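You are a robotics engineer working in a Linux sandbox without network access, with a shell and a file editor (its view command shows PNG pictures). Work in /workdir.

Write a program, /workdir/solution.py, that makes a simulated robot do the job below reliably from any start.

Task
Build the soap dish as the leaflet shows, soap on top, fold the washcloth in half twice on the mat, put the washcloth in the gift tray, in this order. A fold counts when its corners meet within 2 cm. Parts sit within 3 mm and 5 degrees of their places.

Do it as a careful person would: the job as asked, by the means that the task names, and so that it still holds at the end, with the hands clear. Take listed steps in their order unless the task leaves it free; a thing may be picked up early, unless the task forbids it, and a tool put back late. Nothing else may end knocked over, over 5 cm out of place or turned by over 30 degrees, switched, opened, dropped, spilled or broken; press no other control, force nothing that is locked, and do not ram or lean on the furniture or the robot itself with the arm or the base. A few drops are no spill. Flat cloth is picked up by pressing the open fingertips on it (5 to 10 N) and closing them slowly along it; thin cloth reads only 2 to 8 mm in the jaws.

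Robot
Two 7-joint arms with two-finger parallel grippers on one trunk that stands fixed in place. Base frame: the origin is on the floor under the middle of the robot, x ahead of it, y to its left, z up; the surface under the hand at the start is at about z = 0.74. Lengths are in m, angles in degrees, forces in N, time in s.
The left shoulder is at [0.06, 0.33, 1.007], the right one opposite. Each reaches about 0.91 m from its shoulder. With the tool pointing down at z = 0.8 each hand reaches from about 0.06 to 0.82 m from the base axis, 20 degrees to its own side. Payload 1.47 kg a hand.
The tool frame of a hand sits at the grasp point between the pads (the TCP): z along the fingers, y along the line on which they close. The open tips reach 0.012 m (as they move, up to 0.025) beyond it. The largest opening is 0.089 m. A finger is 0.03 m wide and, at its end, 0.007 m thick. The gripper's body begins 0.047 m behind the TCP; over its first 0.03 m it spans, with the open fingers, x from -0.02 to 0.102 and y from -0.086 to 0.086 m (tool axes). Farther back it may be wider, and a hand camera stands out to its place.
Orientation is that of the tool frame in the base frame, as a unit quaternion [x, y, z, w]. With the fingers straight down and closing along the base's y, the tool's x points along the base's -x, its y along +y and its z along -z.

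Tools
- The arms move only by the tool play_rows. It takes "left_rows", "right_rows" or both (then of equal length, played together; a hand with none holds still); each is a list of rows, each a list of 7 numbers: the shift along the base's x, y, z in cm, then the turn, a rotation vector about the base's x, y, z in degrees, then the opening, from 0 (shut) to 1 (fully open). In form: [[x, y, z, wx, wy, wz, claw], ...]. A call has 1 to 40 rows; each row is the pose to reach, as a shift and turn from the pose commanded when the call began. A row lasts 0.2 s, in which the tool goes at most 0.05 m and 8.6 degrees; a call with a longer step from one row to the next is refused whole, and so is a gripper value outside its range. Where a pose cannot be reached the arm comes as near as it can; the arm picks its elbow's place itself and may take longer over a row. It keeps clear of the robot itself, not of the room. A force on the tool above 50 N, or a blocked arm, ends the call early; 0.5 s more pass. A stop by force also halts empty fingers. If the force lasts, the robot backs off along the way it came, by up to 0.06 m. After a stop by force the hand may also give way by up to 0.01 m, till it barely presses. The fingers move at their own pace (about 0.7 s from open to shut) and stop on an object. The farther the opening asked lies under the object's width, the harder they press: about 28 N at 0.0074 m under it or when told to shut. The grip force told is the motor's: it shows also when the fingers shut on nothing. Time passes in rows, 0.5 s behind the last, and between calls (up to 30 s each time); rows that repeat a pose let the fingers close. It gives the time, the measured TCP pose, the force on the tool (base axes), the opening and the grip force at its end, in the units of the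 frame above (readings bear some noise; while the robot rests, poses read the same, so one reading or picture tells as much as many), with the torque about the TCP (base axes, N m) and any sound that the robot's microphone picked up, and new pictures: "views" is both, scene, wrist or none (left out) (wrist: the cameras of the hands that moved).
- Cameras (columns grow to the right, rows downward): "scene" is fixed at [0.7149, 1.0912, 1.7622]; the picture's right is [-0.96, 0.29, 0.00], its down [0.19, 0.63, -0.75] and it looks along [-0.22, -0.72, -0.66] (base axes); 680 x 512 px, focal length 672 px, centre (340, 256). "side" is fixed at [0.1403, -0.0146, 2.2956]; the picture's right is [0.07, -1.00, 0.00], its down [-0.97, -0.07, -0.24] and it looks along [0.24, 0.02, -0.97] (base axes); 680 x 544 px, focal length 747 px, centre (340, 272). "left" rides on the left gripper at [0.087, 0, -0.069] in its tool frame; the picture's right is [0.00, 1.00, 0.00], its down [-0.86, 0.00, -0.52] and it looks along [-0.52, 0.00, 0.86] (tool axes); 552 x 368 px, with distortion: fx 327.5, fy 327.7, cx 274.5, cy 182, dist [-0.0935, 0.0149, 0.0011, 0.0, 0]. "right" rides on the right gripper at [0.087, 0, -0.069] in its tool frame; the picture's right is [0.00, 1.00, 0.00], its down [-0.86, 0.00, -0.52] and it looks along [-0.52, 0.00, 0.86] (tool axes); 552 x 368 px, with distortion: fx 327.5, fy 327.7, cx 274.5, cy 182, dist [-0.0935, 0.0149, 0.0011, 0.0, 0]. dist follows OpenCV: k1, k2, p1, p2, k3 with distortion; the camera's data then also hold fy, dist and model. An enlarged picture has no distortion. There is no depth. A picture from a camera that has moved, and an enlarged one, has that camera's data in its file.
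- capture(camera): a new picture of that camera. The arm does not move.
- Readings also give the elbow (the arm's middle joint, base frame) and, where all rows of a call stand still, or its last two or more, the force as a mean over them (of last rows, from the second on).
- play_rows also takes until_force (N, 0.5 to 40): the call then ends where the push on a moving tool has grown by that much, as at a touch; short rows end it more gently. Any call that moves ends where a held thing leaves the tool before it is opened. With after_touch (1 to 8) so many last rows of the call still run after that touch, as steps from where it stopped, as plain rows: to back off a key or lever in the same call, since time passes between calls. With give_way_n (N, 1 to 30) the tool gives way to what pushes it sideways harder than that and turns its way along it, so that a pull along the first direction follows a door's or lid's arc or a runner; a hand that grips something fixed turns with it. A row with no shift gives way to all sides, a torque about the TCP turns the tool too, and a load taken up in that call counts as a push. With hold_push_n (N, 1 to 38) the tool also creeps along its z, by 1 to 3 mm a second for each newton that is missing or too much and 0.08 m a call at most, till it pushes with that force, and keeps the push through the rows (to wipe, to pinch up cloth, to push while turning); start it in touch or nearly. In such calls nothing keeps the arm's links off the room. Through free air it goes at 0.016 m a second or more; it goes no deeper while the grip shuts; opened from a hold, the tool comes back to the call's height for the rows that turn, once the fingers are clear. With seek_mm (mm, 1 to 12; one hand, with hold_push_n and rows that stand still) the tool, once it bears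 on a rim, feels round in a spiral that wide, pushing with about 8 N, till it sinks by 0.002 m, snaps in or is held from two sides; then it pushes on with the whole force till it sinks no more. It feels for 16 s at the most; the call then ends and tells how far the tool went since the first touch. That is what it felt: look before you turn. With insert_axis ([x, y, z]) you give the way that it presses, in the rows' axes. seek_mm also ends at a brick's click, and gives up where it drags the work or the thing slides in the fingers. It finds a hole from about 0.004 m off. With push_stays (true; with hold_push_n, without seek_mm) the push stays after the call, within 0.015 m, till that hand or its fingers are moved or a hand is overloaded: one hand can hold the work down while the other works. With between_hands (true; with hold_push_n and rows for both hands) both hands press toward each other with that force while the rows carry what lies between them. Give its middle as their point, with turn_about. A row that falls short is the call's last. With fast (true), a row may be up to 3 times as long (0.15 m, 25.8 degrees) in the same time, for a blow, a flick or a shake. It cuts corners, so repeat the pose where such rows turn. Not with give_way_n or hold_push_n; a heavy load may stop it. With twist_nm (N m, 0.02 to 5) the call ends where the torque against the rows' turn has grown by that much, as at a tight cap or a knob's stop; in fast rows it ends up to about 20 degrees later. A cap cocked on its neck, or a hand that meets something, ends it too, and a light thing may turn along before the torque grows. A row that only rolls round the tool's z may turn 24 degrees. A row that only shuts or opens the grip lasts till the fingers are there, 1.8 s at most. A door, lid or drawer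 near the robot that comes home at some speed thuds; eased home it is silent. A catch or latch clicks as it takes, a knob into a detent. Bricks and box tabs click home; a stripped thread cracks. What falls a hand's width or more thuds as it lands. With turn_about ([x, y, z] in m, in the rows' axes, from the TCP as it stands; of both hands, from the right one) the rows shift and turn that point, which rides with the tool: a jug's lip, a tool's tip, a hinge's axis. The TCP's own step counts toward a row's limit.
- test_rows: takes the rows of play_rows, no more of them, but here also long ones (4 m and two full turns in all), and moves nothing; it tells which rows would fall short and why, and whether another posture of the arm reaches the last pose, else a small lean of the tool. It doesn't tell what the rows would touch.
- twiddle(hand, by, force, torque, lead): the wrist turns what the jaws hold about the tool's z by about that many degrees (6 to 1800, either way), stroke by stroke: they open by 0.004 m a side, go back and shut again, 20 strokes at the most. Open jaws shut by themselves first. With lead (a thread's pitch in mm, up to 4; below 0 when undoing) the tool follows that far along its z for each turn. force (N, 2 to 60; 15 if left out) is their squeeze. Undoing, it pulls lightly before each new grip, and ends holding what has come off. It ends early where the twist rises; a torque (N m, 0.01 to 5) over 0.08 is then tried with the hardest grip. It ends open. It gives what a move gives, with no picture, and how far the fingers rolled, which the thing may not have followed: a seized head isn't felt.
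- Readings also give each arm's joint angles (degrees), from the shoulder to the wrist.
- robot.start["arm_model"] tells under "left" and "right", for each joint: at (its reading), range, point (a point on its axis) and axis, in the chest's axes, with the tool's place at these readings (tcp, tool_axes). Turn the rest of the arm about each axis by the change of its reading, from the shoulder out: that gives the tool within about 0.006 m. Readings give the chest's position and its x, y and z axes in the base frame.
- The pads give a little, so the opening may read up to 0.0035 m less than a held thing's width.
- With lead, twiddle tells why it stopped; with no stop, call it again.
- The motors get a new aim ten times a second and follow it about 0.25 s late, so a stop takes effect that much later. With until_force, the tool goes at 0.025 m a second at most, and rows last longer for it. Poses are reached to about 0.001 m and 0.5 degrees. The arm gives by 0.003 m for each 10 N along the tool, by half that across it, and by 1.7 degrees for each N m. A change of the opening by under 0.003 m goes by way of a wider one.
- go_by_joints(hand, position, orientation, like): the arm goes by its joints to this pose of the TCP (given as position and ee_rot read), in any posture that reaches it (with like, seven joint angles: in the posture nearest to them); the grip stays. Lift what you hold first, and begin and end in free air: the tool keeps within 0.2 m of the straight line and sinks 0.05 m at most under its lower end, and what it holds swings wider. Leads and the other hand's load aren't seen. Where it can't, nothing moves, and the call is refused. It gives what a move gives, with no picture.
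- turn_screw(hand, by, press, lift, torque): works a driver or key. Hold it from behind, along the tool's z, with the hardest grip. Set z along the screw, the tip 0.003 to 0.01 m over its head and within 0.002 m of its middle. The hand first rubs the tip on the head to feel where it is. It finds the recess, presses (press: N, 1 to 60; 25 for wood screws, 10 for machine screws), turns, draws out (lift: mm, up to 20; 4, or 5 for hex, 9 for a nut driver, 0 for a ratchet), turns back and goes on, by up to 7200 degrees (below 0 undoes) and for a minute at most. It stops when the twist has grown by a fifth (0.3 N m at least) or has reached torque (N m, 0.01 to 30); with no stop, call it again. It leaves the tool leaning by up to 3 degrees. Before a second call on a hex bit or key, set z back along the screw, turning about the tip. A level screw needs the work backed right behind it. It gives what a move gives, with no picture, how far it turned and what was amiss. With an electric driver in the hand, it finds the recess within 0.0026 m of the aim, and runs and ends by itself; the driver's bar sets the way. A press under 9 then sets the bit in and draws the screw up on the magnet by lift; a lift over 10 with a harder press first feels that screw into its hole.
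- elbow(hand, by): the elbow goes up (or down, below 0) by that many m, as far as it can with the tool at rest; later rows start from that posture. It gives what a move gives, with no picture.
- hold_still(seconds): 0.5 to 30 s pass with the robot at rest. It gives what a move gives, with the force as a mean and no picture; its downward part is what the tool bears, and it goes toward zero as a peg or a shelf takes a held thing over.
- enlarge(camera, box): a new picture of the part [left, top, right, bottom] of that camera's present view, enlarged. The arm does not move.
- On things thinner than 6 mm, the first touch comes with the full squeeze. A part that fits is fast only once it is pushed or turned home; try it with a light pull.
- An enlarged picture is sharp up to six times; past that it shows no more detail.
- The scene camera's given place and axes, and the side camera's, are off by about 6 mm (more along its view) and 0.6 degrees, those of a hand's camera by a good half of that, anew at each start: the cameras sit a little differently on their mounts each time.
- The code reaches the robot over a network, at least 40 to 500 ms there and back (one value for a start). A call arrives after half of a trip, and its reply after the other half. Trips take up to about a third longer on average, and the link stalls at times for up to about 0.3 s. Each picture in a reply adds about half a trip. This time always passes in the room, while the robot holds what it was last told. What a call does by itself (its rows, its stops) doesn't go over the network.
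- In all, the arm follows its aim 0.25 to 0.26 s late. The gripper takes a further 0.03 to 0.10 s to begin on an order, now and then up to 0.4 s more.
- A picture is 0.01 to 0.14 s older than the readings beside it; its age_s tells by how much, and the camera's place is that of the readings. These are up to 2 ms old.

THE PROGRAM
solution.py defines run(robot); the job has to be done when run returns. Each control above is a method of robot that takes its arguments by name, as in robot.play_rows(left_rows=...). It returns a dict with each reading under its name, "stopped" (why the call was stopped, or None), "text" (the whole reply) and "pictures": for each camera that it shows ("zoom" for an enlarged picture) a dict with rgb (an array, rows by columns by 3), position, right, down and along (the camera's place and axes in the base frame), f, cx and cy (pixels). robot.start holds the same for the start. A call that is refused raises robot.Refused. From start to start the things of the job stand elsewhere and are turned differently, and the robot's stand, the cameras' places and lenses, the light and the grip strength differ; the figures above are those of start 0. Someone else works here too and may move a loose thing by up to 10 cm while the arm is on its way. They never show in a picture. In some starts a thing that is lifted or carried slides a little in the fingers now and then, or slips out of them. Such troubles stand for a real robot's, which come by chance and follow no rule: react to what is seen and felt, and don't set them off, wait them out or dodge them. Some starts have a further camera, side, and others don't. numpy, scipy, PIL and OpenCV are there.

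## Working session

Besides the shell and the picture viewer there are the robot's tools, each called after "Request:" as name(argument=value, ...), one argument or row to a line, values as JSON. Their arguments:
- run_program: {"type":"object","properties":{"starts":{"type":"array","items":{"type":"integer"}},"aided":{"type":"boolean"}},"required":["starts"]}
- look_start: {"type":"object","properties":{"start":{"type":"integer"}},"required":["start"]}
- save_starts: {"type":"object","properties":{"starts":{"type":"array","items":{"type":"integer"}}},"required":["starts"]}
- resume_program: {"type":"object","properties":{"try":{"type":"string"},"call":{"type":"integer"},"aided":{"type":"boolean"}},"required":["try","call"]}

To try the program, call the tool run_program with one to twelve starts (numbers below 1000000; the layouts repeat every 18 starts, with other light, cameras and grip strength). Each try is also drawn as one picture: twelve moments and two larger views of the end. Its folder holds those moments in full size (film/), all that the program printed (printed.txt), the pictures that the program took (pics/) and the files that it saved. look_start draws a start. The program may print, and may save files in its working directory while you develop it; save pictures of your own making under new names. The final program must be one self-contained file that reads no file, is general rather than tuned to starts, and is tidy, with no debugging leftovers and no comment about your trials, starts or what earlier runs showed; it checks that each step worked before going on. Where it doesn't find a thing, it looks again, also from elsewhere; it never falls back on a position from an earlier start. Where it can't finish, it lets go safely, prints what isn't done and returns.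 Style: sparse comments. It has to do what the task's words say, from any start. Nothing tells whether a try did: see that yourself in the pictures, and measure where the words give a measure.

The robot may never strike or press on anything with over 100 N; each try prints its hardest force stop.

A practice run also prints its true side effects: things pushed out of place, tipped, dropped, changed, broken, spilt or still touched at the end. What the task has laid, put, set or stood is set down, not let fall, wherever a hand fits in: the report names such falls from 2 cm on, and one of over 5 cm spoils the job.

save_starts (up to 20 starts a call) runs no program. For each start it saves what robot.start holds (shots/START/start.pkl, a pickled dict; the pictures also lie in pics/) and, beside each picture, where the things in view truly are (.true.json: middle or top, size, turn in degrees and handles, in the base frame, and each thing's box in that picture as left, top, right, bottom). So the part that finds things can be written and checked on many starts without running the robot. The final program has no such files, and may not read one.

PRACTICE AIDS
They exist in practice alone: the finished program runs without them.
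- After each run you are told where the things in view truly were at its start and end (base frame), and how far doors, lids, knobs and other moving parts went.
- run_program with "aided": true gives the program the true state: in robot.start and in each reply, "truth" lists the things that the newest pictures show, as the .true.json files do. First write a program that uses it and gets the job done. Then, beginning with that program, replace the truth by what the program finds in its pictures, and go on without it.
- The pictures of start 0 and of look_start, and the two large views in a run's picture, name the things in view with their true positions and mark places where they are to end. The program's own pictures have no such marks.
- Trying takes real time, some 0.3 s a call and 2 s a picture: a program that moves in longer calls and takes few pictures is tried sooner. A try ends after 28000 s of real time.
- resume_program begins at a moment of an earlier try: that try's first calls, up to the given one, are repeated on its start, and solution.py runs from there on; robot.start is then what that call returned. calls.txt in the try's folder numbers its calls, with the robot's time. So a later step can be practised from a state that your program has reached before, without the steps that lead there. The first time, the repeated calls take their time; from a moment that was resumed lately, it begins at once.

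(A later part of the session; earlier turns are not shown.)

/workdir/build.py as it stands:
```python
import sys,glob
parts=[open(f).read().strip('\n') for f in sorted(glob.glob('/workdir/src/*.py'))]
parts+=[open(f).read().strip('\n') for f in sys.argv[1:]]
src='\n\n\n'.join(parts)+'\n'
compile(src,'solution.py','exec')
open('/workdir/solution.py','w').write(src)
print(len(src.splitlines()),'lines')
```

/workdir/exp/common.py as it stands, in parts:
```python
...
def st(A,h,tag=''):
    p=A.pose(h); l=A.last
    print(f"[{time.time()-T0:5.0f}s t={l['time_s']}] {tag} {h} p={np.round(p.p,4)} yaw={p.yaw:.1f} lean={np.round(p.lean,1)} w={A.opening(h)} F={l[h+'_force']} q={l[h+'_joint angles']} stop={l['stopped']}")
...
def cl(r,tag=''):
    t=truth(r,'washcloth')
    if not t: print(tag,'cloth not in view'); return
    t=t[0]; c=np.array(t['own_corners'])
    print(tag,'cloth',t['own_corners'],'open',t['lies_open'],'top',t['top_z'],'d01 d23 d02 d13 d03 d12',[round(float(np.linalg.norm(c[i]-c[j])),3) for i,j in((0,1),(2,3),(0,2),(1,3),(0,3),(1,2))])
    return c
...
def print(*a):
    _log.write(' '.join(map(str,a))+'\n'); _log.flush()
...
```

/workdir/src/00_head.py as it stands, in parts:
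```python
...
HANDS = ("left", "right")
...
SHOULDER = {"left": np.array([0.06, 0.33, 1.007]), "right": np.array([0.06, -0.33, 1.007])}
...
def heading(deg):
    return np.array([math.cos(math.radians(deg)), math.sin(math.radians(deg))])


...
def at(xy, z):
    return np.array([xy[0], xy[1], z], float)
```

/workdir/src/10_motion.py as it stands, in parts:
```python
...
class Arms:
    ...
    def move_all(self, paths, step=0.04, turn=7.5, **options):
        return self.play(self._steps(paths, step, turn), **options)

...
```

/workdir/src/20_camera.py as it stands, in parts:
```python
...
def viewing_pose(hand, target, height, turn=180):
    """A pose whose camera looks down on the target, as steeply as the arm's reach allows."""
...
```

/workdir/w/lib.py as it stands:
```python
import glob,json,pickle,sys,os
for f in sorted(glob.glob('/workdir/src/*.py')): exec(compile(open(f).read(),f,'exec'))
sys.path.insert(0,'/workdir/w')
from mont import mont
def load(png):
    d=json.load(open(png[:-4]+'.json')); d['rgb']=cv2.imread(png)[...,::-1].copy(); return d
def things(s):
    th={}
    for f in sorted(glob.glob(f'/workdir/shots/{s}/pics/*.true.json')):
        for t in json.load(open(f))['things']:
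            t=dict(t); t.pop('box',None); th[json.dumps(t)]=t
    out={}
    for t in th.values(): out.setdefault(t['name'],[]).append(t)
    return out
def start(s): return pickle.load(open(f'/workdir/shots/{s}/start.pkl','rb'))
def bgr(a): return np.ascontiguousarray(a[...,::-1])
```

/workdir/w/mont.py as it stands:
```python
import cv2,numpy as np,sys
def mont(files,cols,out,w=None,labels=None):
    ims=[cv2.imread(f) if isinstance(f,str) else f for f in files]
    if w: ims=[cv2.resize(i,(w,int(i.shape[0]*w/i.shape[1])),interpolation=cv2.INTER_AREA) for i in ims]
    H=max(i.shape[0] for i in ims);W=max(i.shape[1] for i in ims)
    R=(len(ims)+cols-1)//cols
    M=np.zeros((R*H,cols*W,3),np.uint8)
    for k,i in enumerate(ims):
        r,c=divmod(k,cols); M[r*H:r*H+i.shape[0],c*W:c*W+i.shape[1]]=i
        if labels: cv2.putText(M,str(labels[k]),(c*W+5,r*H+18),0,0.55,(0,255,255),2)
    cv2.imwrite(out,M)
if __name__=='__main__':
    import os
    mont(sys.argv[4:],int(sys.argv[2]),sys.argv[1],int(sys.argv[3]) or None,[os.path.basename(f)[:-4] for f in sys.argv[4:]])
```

Request:
resume_program(
  try="runs/021_start0",
  call=140,
  aided=true,
)

```text
start 0: the program ran to its end; ended at 296 s after 10 calls; force stops 0; side effects: none; picture: runs/024_start0/film.png
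truly, at the start (base frame, m): slat middle [0.403, 0.363, 0.748], turned 105.0 degrees; slat middle [0.499, 0.493, 0.748], turned -110.0 degrees; slat middle [0.47, 0.079, 0.75], turned -99.0 degrees; slat middle [0.611, -0.007, 0.75], turned 156.0 degrees; slat middle [0.536, -0.074, 0.75], turned 140.0 degrees; slat middle [0.431, 0.251, 0.748], turned -61.0 degrees; orange soap middle [0.611, -0.426, 0.757], turned 67.0 degrees; washcloth middle [0.668, 0.293, 0.759], its own corners [[0.671, 0.287, 0.743], [0.7, 0.17, 0.743], [0.569, 0.339, 0.743], [0.737, 0.418, 0.744]], 34% lying open; mat top [0.562, -0.04, 0.742], turned 90.0 degrees; gift tray inside top [0.611, -0.426, 0.744], turned -105.0 degrees; soap dish middle [0.452, -0.382, 0.752], turned 75.0 degrees; gift tray middle [0.549, -0.409, 0.752], turned 75.0 degrees
truly, at the end (base frame, m): slat middle [0.463, -0.344, 0.761], turned -105.0 degrees; slat middle [0.469, -0.319, 0.761], turned 75.0 degrees; slat middle [0.449, -0.394, 0.761], turned -106.0 degrees; slat middle [0.442, -0.42, 0.761], turned 75.0 degrees; slat middle [0.437, -0.445, 0.765], turned 74.0 degrees; slat middle [0.456, -0.369, 0.761], turned -105.0 degrees; orange soap middle [0.452, -0.382, 0.783], turned 75.0 degrees; washcloth middle [0.609, -0.435, 0.757], its own corners [[0.57, -0.353, 0.748], [0.56, -0.345, 0.766], [0.566, -0.336, 0.757], [0.563, -0.348, 0.754]], 27% lying open; mat top [0.562, -0.04, 0.742], turned 90.0 degrees; gift tray inside top [0.611, -0.426, 0.744], turned -105.0 degrees; gift tray middle [0.549, -0.409, 0.752], turned 75.0 degrees; soap dish middle [0.452, -0.382, 0.752], turned 75.0 degrees
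```

Request:
resume_program(
  try="runs/021_start0",
  call=140,
  aided=true,
)

```text
start 0: the program ran to its end; ended at 296 s after 10 calls; force stops 0; side effects: none; picture: runs/025_start0/film.png
truly, at the start (base frame, m): slat middle [0.403, 0.363, 0.748], turned 105.0 degrees; slat middle [0.499, 0.493, 0.748], turned -110.0 degrees; slat middle [0.47, 0.079, 0.75], turned -99.0 degrees; slat middle [0.611, -0.007, 0.75], turned 156.0 degrees; slat middle [0.536, -0.074, 0.75], turned 140.0 degrees; slat middle [0.431, 0.251, 0.748], turned -61.0 degrees; orange soap middle [0.611, -0.426, 0.757], turned 67.0 degrees; washcloth middle [0.668, 0.293, 0.759], its own corners [[0.671, 0.287, 0.743], [0.7, 0.17, 0.743], [0.569, 0.339, 0.743], [0.737, 0.418, 0.744]], 34% lying open; mat top [0.562, -0.04, 0.742], turned 90.0 degrees; gift tray inside top [0.611, -0.426, 0.744], turned -105.0 degrees; soap dish middle [0.452, -0.382, 0.752], turned 75.0 degrees; gift tray middle [0.549, -0.409, 0.752], turned 75.0 degrees
truly, at the end (base frame, m): slat middle [0.463, -0.344, 0.761], turned -105.0 degrees; slat middle [0.469, -0.319, 0.761], turned 75.0 degrees; slat middle [0.449, -0.394, 0.761], turned -106.0 degrees; slat middle [0.442, -0.42, 0.761], turned 75.0 degrees; slat middle [0.437, -0.445, 0.765], turned 74.0 degrees; slat middle [0.456, -0.369, 0.761], turned -105.0 degrees; orange soap middle [0.452, -0.382, 0.783], turned 75.0 degrees; washcloth middle [0.618, -0.435, 0.763], its own corners [[0.62, -0.469, 0.747], [0.565, -0.328, 0.758], [0.567, -0.318, 0.749], [0.57, -0.337, 0.748]], 26% lying open; mat top [0.562, -0.04, 0.742], turned 90.0 degrees; gift tray inside top [0.611, -0.426, 0.744], turned -105.0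 degrees; gift tray middle [0.549, -0.409, 0.752], turned 75.0 degrees; soap dish middle [0.452, -0.382, 0.752], turned 75.0 degrees
```

```bash
cd /workdir; cat w/results.txt; python3 w/mont.py w/a.png 5 310 $(ls runs/024_start0/pics/*right.png runs/025_start0/pics/*right.png | grep -v /000_)
```

```text
024 == dict()
024 before ABCD along [0, 1, 12, 0] across [0, 4, 3, -1] xy 13
024 w 0.0083 [[-2, -3, 22], [-5, -3, 11], [4, -3, 9], [0, 2, -3]]
024 hang xy 9 3d 27 rel [[-2, 0, -12], [3, -2, 14], [4, 3, 1], [-4, -2, -2]]
024 laid xy 11 3d 28 rel [[1, -6, -12], [-3, 5, 14], [4, 4, 0], [-4, -3, -4]]
024 look ABCD along [0, 3, 15, 5] across [0, 8, 8, 12] xy 17
025 == dict(straddle=0.010,lean=0,f=4)
025 before ABCD along [0, 1, 12, 0] across [0, 4, 3, -1] xy 13
025 w 0.0086 [[-8, -8, 33], [-10, 0, 24], [-17, -3, 13], [-5, 2, 4]]
025 hang xy 56 3d 248 rel [[-34, 18, -174], [14, -12, 68], [8, 1, 59], [11, -7, 48]]
025 laid xy 155 3d 158 rel [[47, -101, -22], [-14, 29, 17], [-17, 40, 7], [-15, 33, -4]]
025 look ABCD along [0, 115, 132, 122] across [0, 82, 90, 90] xy 160
```

View /workdir/w/a.png

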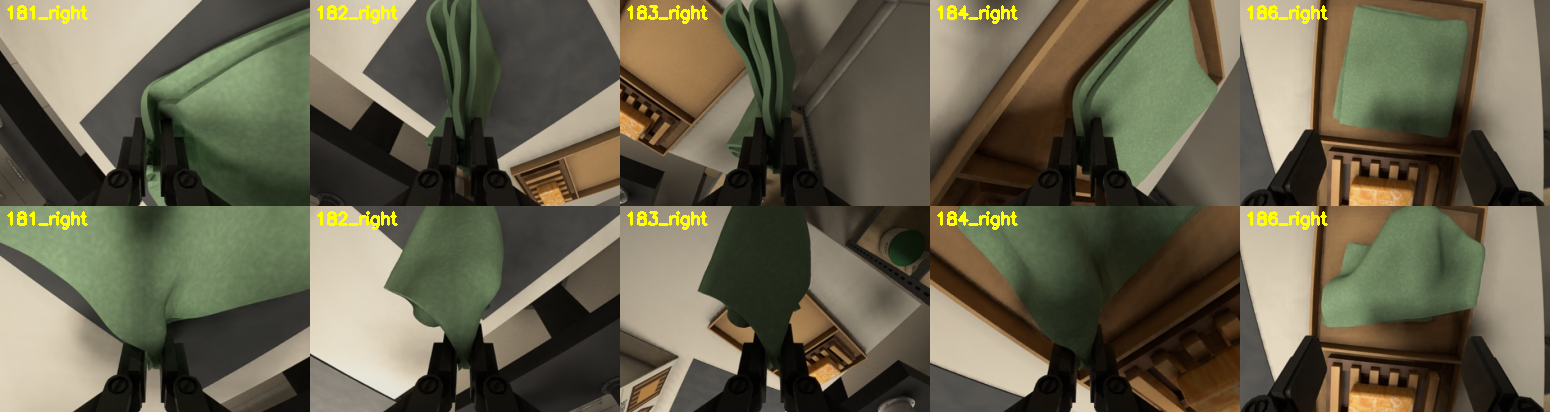

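```bash
cd /workdir
cat > w/t3.py <<'E'
exec(open('/workdir/w/lib.py').read())
import matplotlib
E
cat > w/t3.py <<'E'
exec(open('/workdir/w/lib.py').read())
ims=[]
for s in range(18):
    t=things(s); im=np.full((330,400,3),255,np.uint8)
    P=lambda p:(int(200-p[1]*260),int(320-p[0]*260))
    def box(c,yaw,a,b,col,th=1):
        q=[np.array(c[:2])+heading(yaw)*i*a/2+heading(yaw+90)*j*b/2 for i,j in((1,1),(1,-1),(-1,-1),(-1,1))]
        cv2.polylines(im,[np.array([P(x) for x in q])],True,col,th)
    m=t['mat'][0]; mc=m.get('centre',m.get('top')); box(mc,0,.35,.35,(0,0,0))
    for g in t['gift tray']:
        if 'centre' in g and g['centre'][2]>0.75: box(g['centre'],g['yaw'],.334,.21,(0,120,200)); tr=g
    d=t['soap dish'][0]; box(d['centre'],d['yaw'],.16,.1,(0,0,120))
    for q in t['slat']: box(q['centre'],q['yaw'],.012,.088,(0,160,255))
    c=t['washcloth'][0]
    for i,k in enumerate(c['own_corners']): cv2.putText(im,str(i),P(k),0,0.4,(0,150,0),1); cv2.circle(im,P(k),2,(0,150,0),-1)
    lf=t.get('leaflet')
    if lf: box(lf[0]['centre'],lf[0]['yaw'],.36,.12,(255,0,0))
    for h in HANDS: cv2.circle(im,P(SHOULDER[h]),int(.725*260),(200,200,200))
    cv2.putText(im,str(s),(5,20),0,.7,(0,0,0),2); ims.append(im[30:260].copy()); cv2.putText(ims[-1],str(s),(5,20),0,.7,(0,0,0),2)
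    print(s,'mat',mc[:2],'cloth',c['centre'][:2],'leaf',lf[0]['centre'] if lf else None,[k for k in t if k not in('mat','gift tray','soap dish','slat','washcloth','leaflet','orange soap')])
ims+= [ims[0]*0+255]*2
cv2.imwrite('/workdir/w/a.png',np.vstack([np.hstack(ims[i:i+4]) for i in range(0,20,4)]))
E
python3 w/t3.py; python3 -c "
import json;d=json.load(open('/workdir/shots/0/pics/000_side.true.json'));print([t for t in d['things'] if 'tray' in t['name']])"
```

```text
0 mat [0.562, -0.04] cloth [0.668, 0.293] leaf None ['gift tray inside']
[{'name': 'gift tray inside', 'top': [0.611, -0.426, 0.744], 'size': [0.2, 0.196], 'yaw': -105.0}, {'name': 'gift tray', 'centre': [0.549, -0.409, 0.752], 'size': [0.21, 0.334, 0.024], 'yaw': 75.0, 'tilt': 0, 'foot_top_z': [0.74, 0.764], 'box': [470, 186, 611, 365]}]Traceback (most recent call last):
  File "/workdir/w/t3.py", line 10, in <module>
    for g in t['gift tray']:
             ~^^^^^^^^^^^^^
KeyError: 'gift tray'
```

View /workdir/w/a.png

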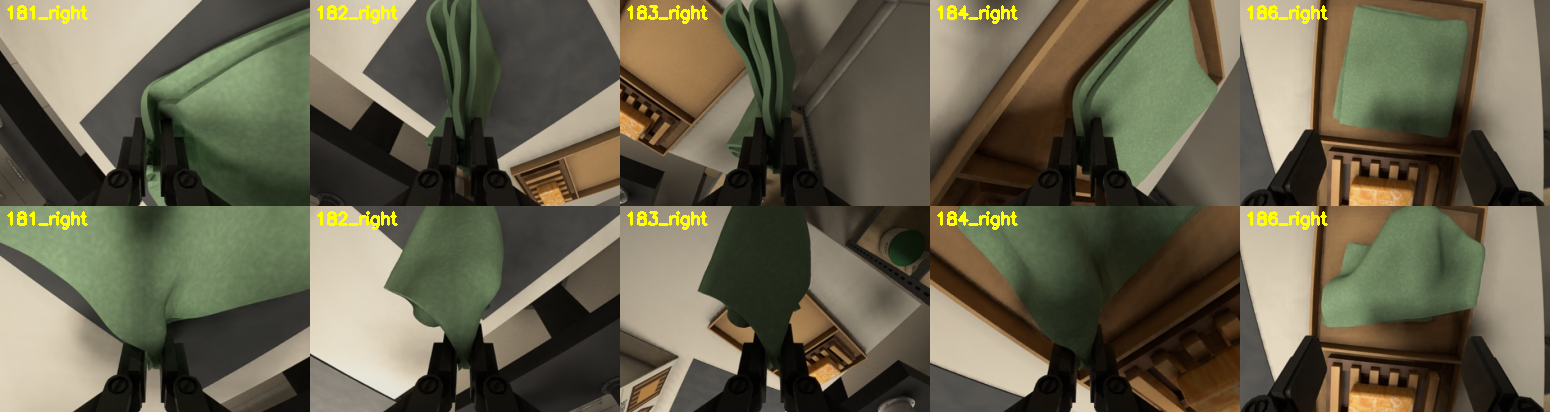

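```bash
cd /workdir && python3 - <<'E'
s=open('w/t3.py').read()
s=s.replace("for g in t['gift tray']:","for g in t.get('gift tray',[]):").replace("d=t['soap dish'][0]; box(","for d in t.get('soap dish',[]): box(").replace("    for q in t['slat']","    for g in t.get('gift tray inside',[]): box(g['top'],g['yaw'],.2,.196,(200,0,200))\n    for q in t['slat']")
open('w/t3.py','w').write(s)
E
python3 w/t3.py | cut -c1-90
```

```text
0 mat [0.562, -0.04] cloth [0.668, 0.293] leaf None ['gift tray inside']
1 mat [0.612, -0.04] cloth [0.705, 0.302] leaf None ['gift tray inside']
2 mat [0.562, -0.04] cloth [0.618, 0.338] leaf None ['gift tray inside']
3 mat [0.662, -0.09] cloth [0.76, 0.27] leaf None ['gift tray inside']
4 mat [0.562, 0.01] cloth [0.608, 0.37] leaf None ['gift tray inside']
5 mat [0.712, -0.04] cloth [0.805, 0.324] leaf None ['gift tray inside']
6 mat [0.612, -0.09] cloth [0.635, 0.31] leaf None ['gift tray inside']
7 mat [0.562, -0.14] cloth [0.593, 0.228] leaf None ['gift tray inside']
8 mat [0.512, -0.04] cloth [0.58, 0.342] leaf None ['gift tray inside']
9 mat [0.562, 0.06] cloth [0.66, 0.376] leaf None ['gift tray inside']
10 mat [0.512, 0.01] cloth [0.618, 0.362] leaf None ['gift tray inside']
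11 mat [0.662, -0.14] cloth [0.68, 0.247] leaf None ['gift tray inside']
12 mat [0.612, -0.19] cloth [0.68, 0.16] leaf None ['gift tray inside']
13 mat [0.512, -0.09] cloth [0.556, 0.247] leaf None ['gift tray inside']
14 mat [0.512, -0.29] cloth [0.601, 0.023] leaf None ['gift tray inside']
15 mat [0.612, 0.01] cloth [0.718, 0.386] leaf None ['gift tray inside']
16 mat [0.512, -0.09] cloth [0.556, 0.247] leaf None ['gift tray inside']
17 mat [0.562, 0.01] cloth [0.606, 0.346] leaf None ['gift tray inside']
```

View /workdir/w/a.png

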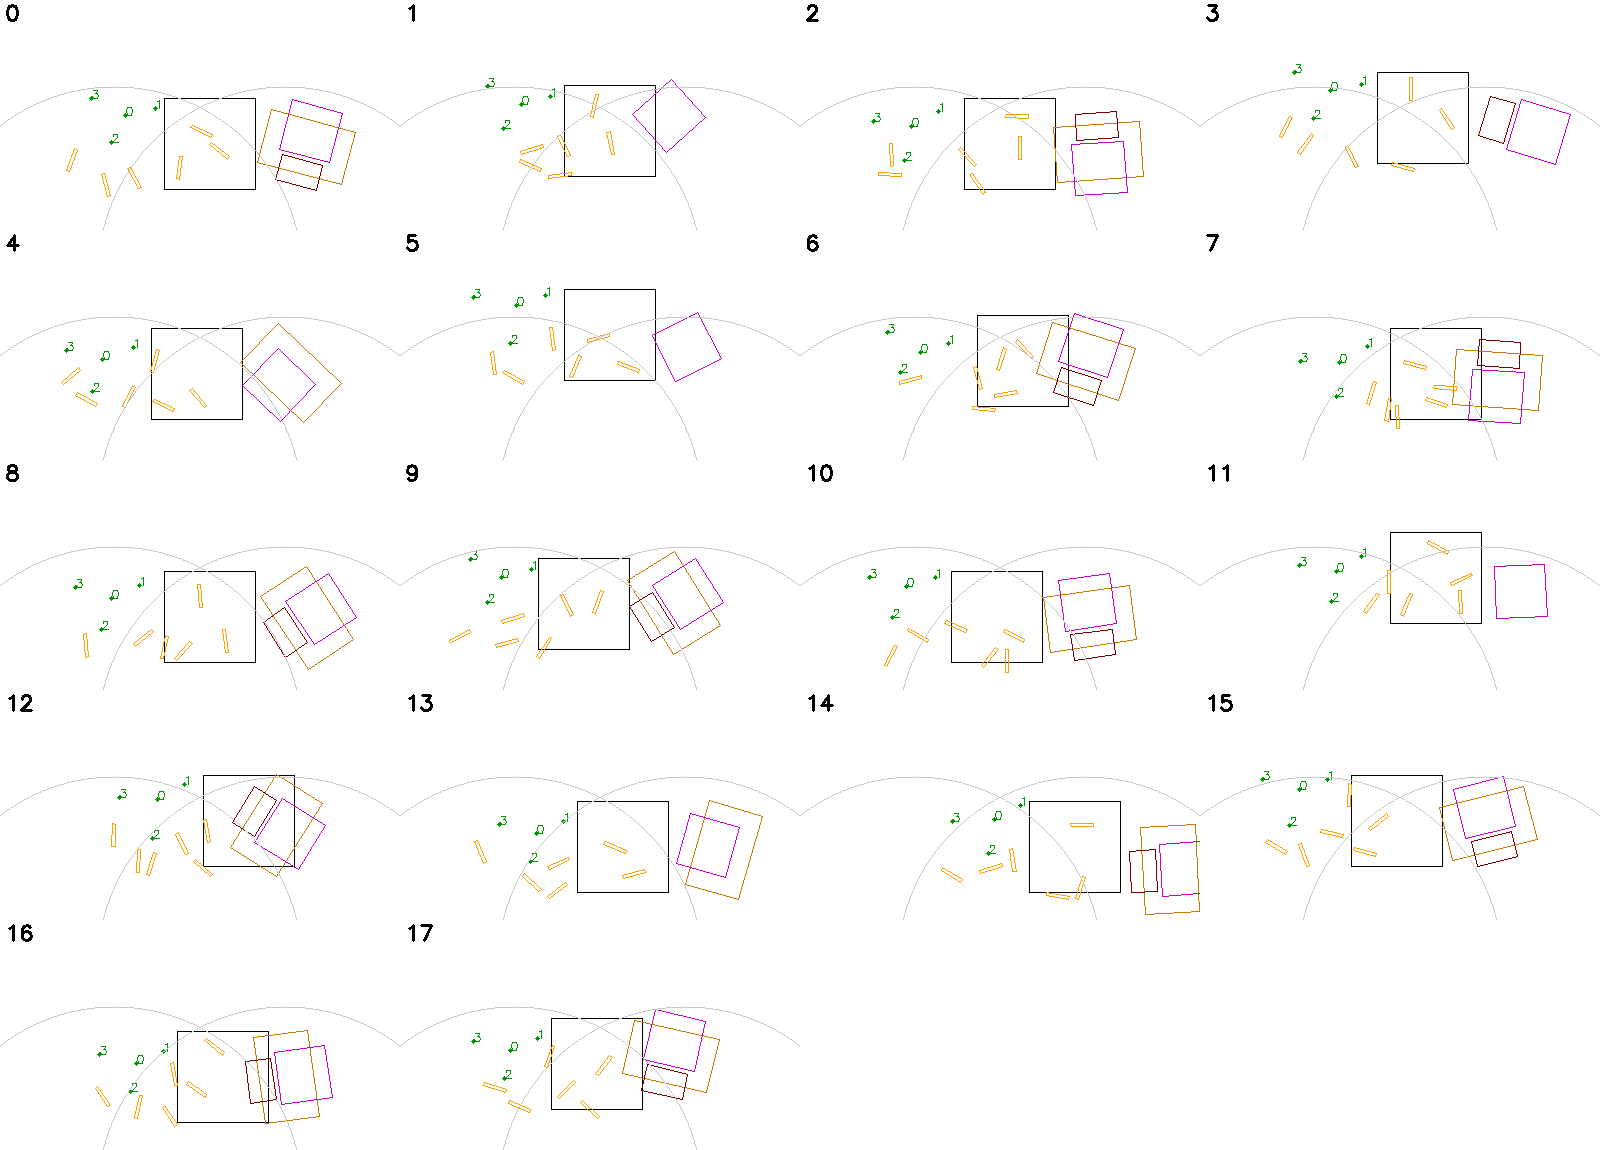

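```bash
cd /workdir
ls runs/003_start0/pics/*.png | xargs -n1 basename | tr '\n' ' '; cd runs/003_start0/pics; python3 /workdir/w/mont.py /workdir/w/a.png 2 780 $(ls *.png | grep -v ^000_ | grep -v scene | head -8)
```

```text
000_left.png 000_right.png 000_scene.png 000_side.png 002_right.png 004_zoom.png 005_right.png 006_zoom.png 014_right.png 047_right.png 105_right.png 109_right.png 109_scene.png 
```

View /workdir/w/a.png

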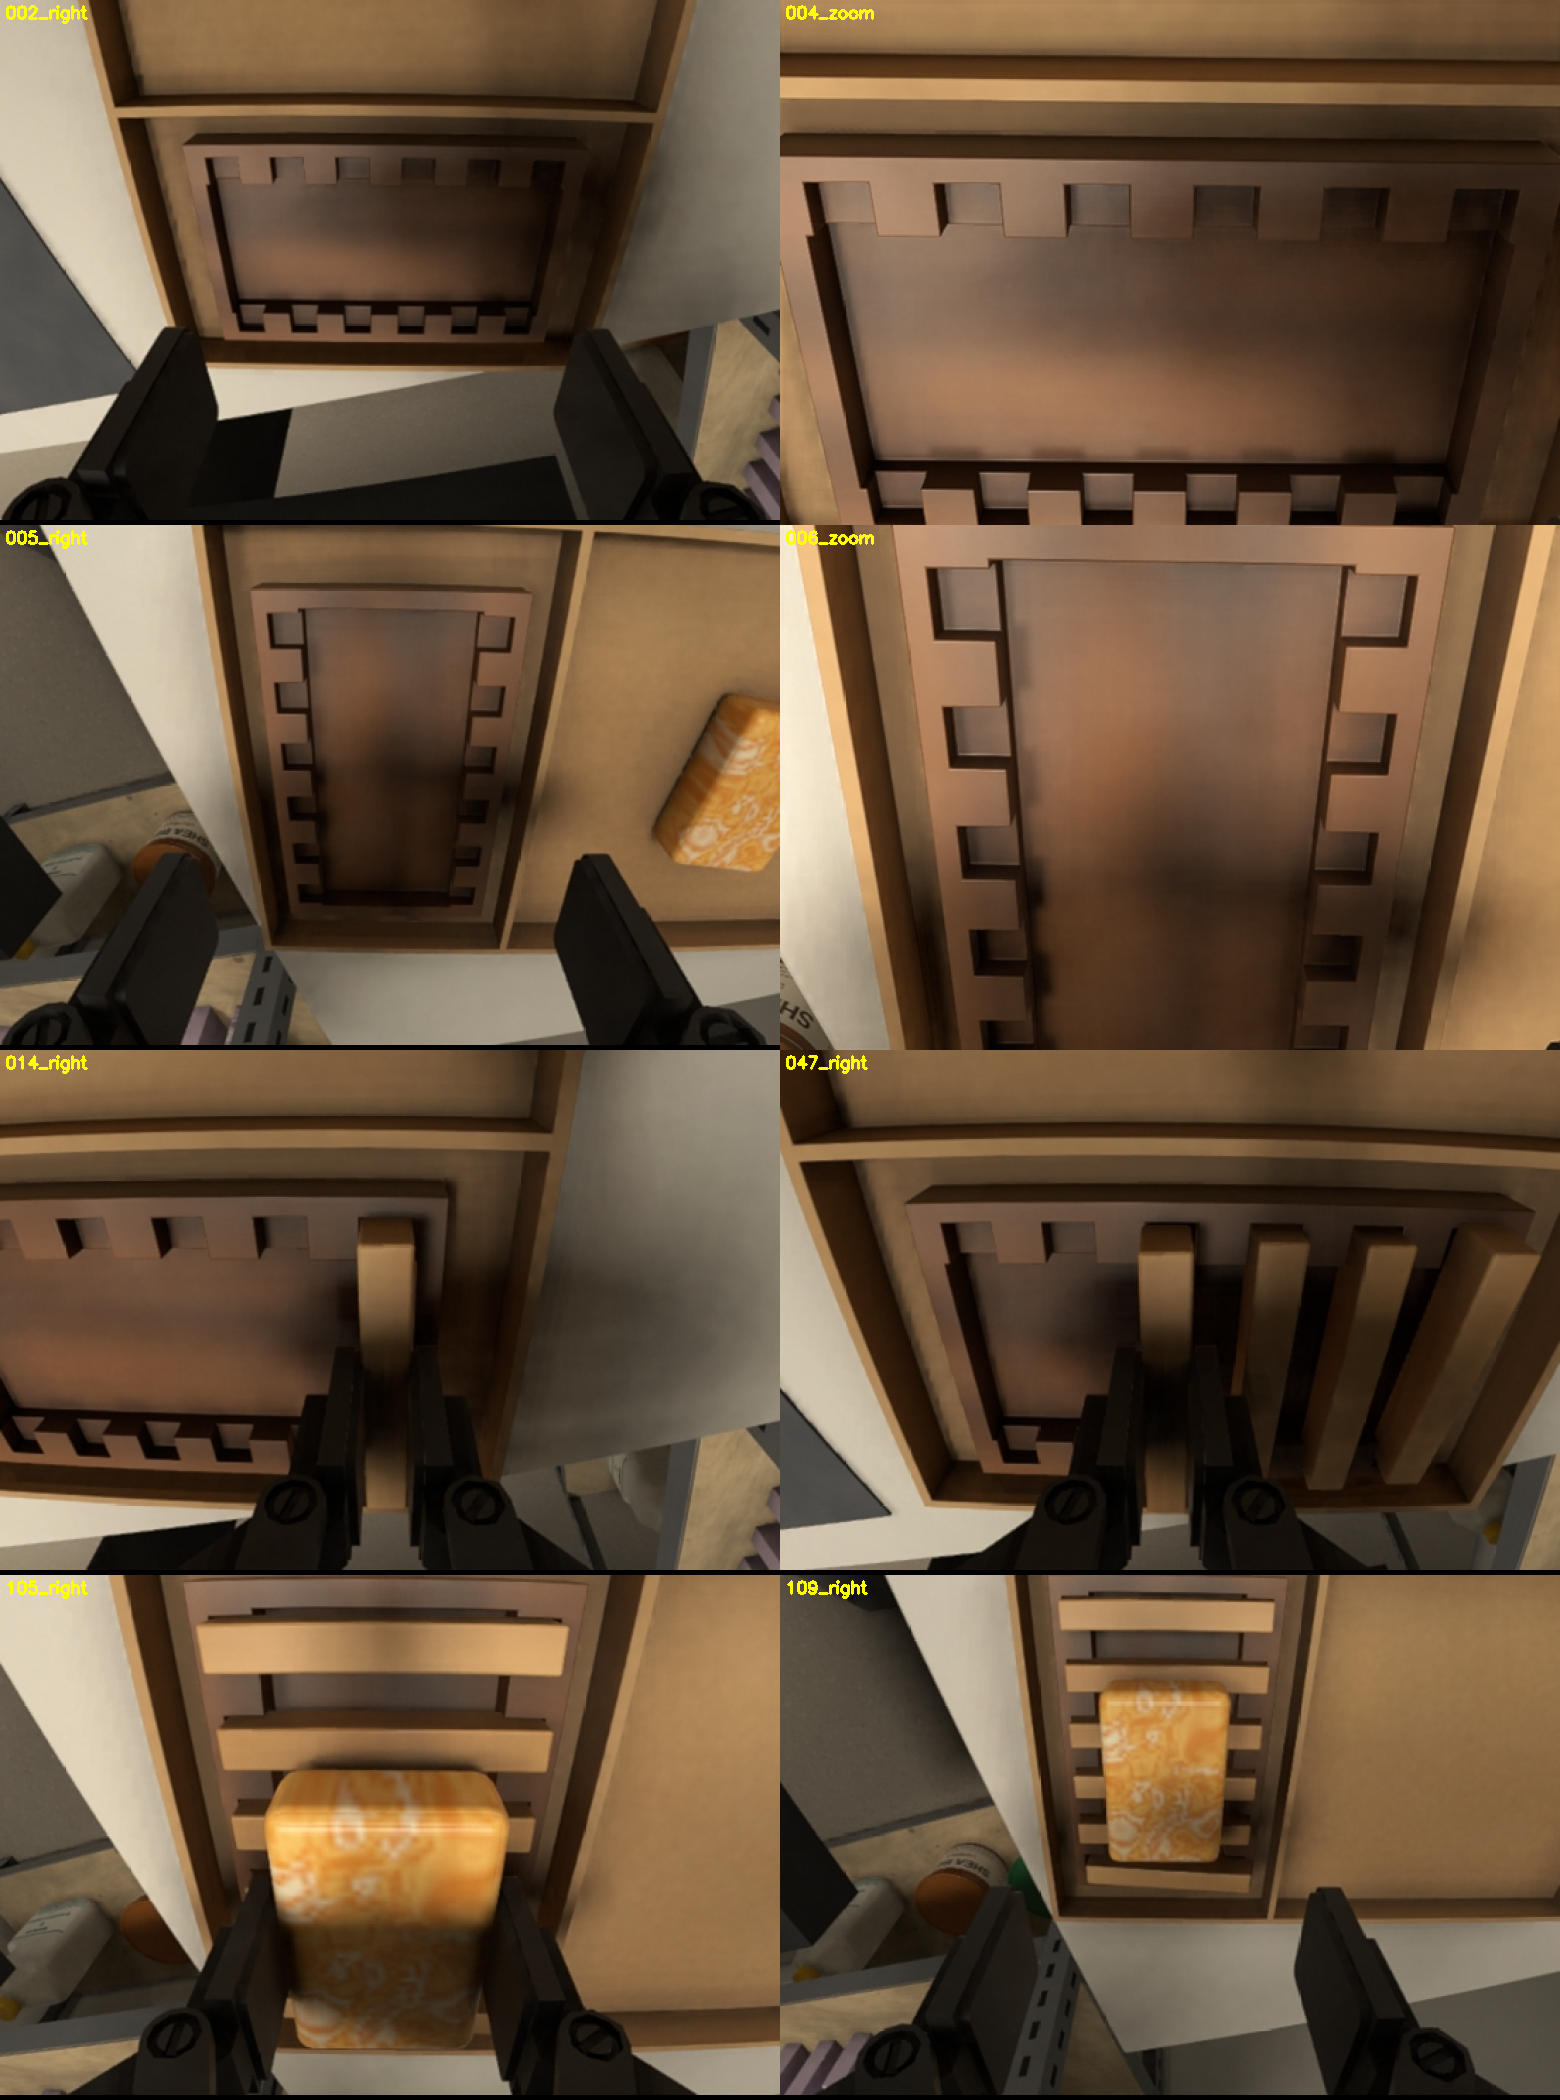

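```bash
cd /workdir
python3 w/mont.py w/a.png 4 390 $(for s in 9 10 15 4 14 12 5 8; do ls shots/$s/pics/000_side.png 2>/dev/null || ls shots/$s/pics/000_scene.png; done)
cat > exp/e13.py <<'E'
def run(robot):
    A=Arms(robot); s=robot.start; seen={}
    def go(P):
        r=A.move_all({h:[p,p] for h,p in P.items()},step=0.07,turn=20,fast=True,views='wrist')
        for t in r['truth']: seen[t['name']]=t
        for h in P: st(A,h)
        pickle.dump({k:v for k,v in r.items() if k!='pictures'},open(f'r{len(done)}.pkl','wb')); done.append(1)
    done=[]
    for a,b in(((.58,.38),(.58,-.28)),((.58,.04),(.54,-.56))):
        go({'left':viewing_pose('left',at(a,.74),0.52),'right':viewing_pose('right',at(b,.74),0.52)})
    d=np.array(seen['soap dish']['centre']); m=np.array(seen['mat']['top'])+[-0.175,0.175,0]
    for turn,hh in((180,.3),(270,.2),(90,.2)):
        go({'left':viewing_pose('left',m,hh,360-turn),'right':viewing_pose('right',d,hh,turn)})
    print(seen.get('leaflet'),seen['mat'])
E
python3 build.py exp/common.py exp/e13.py
```

```text
442 lines
```

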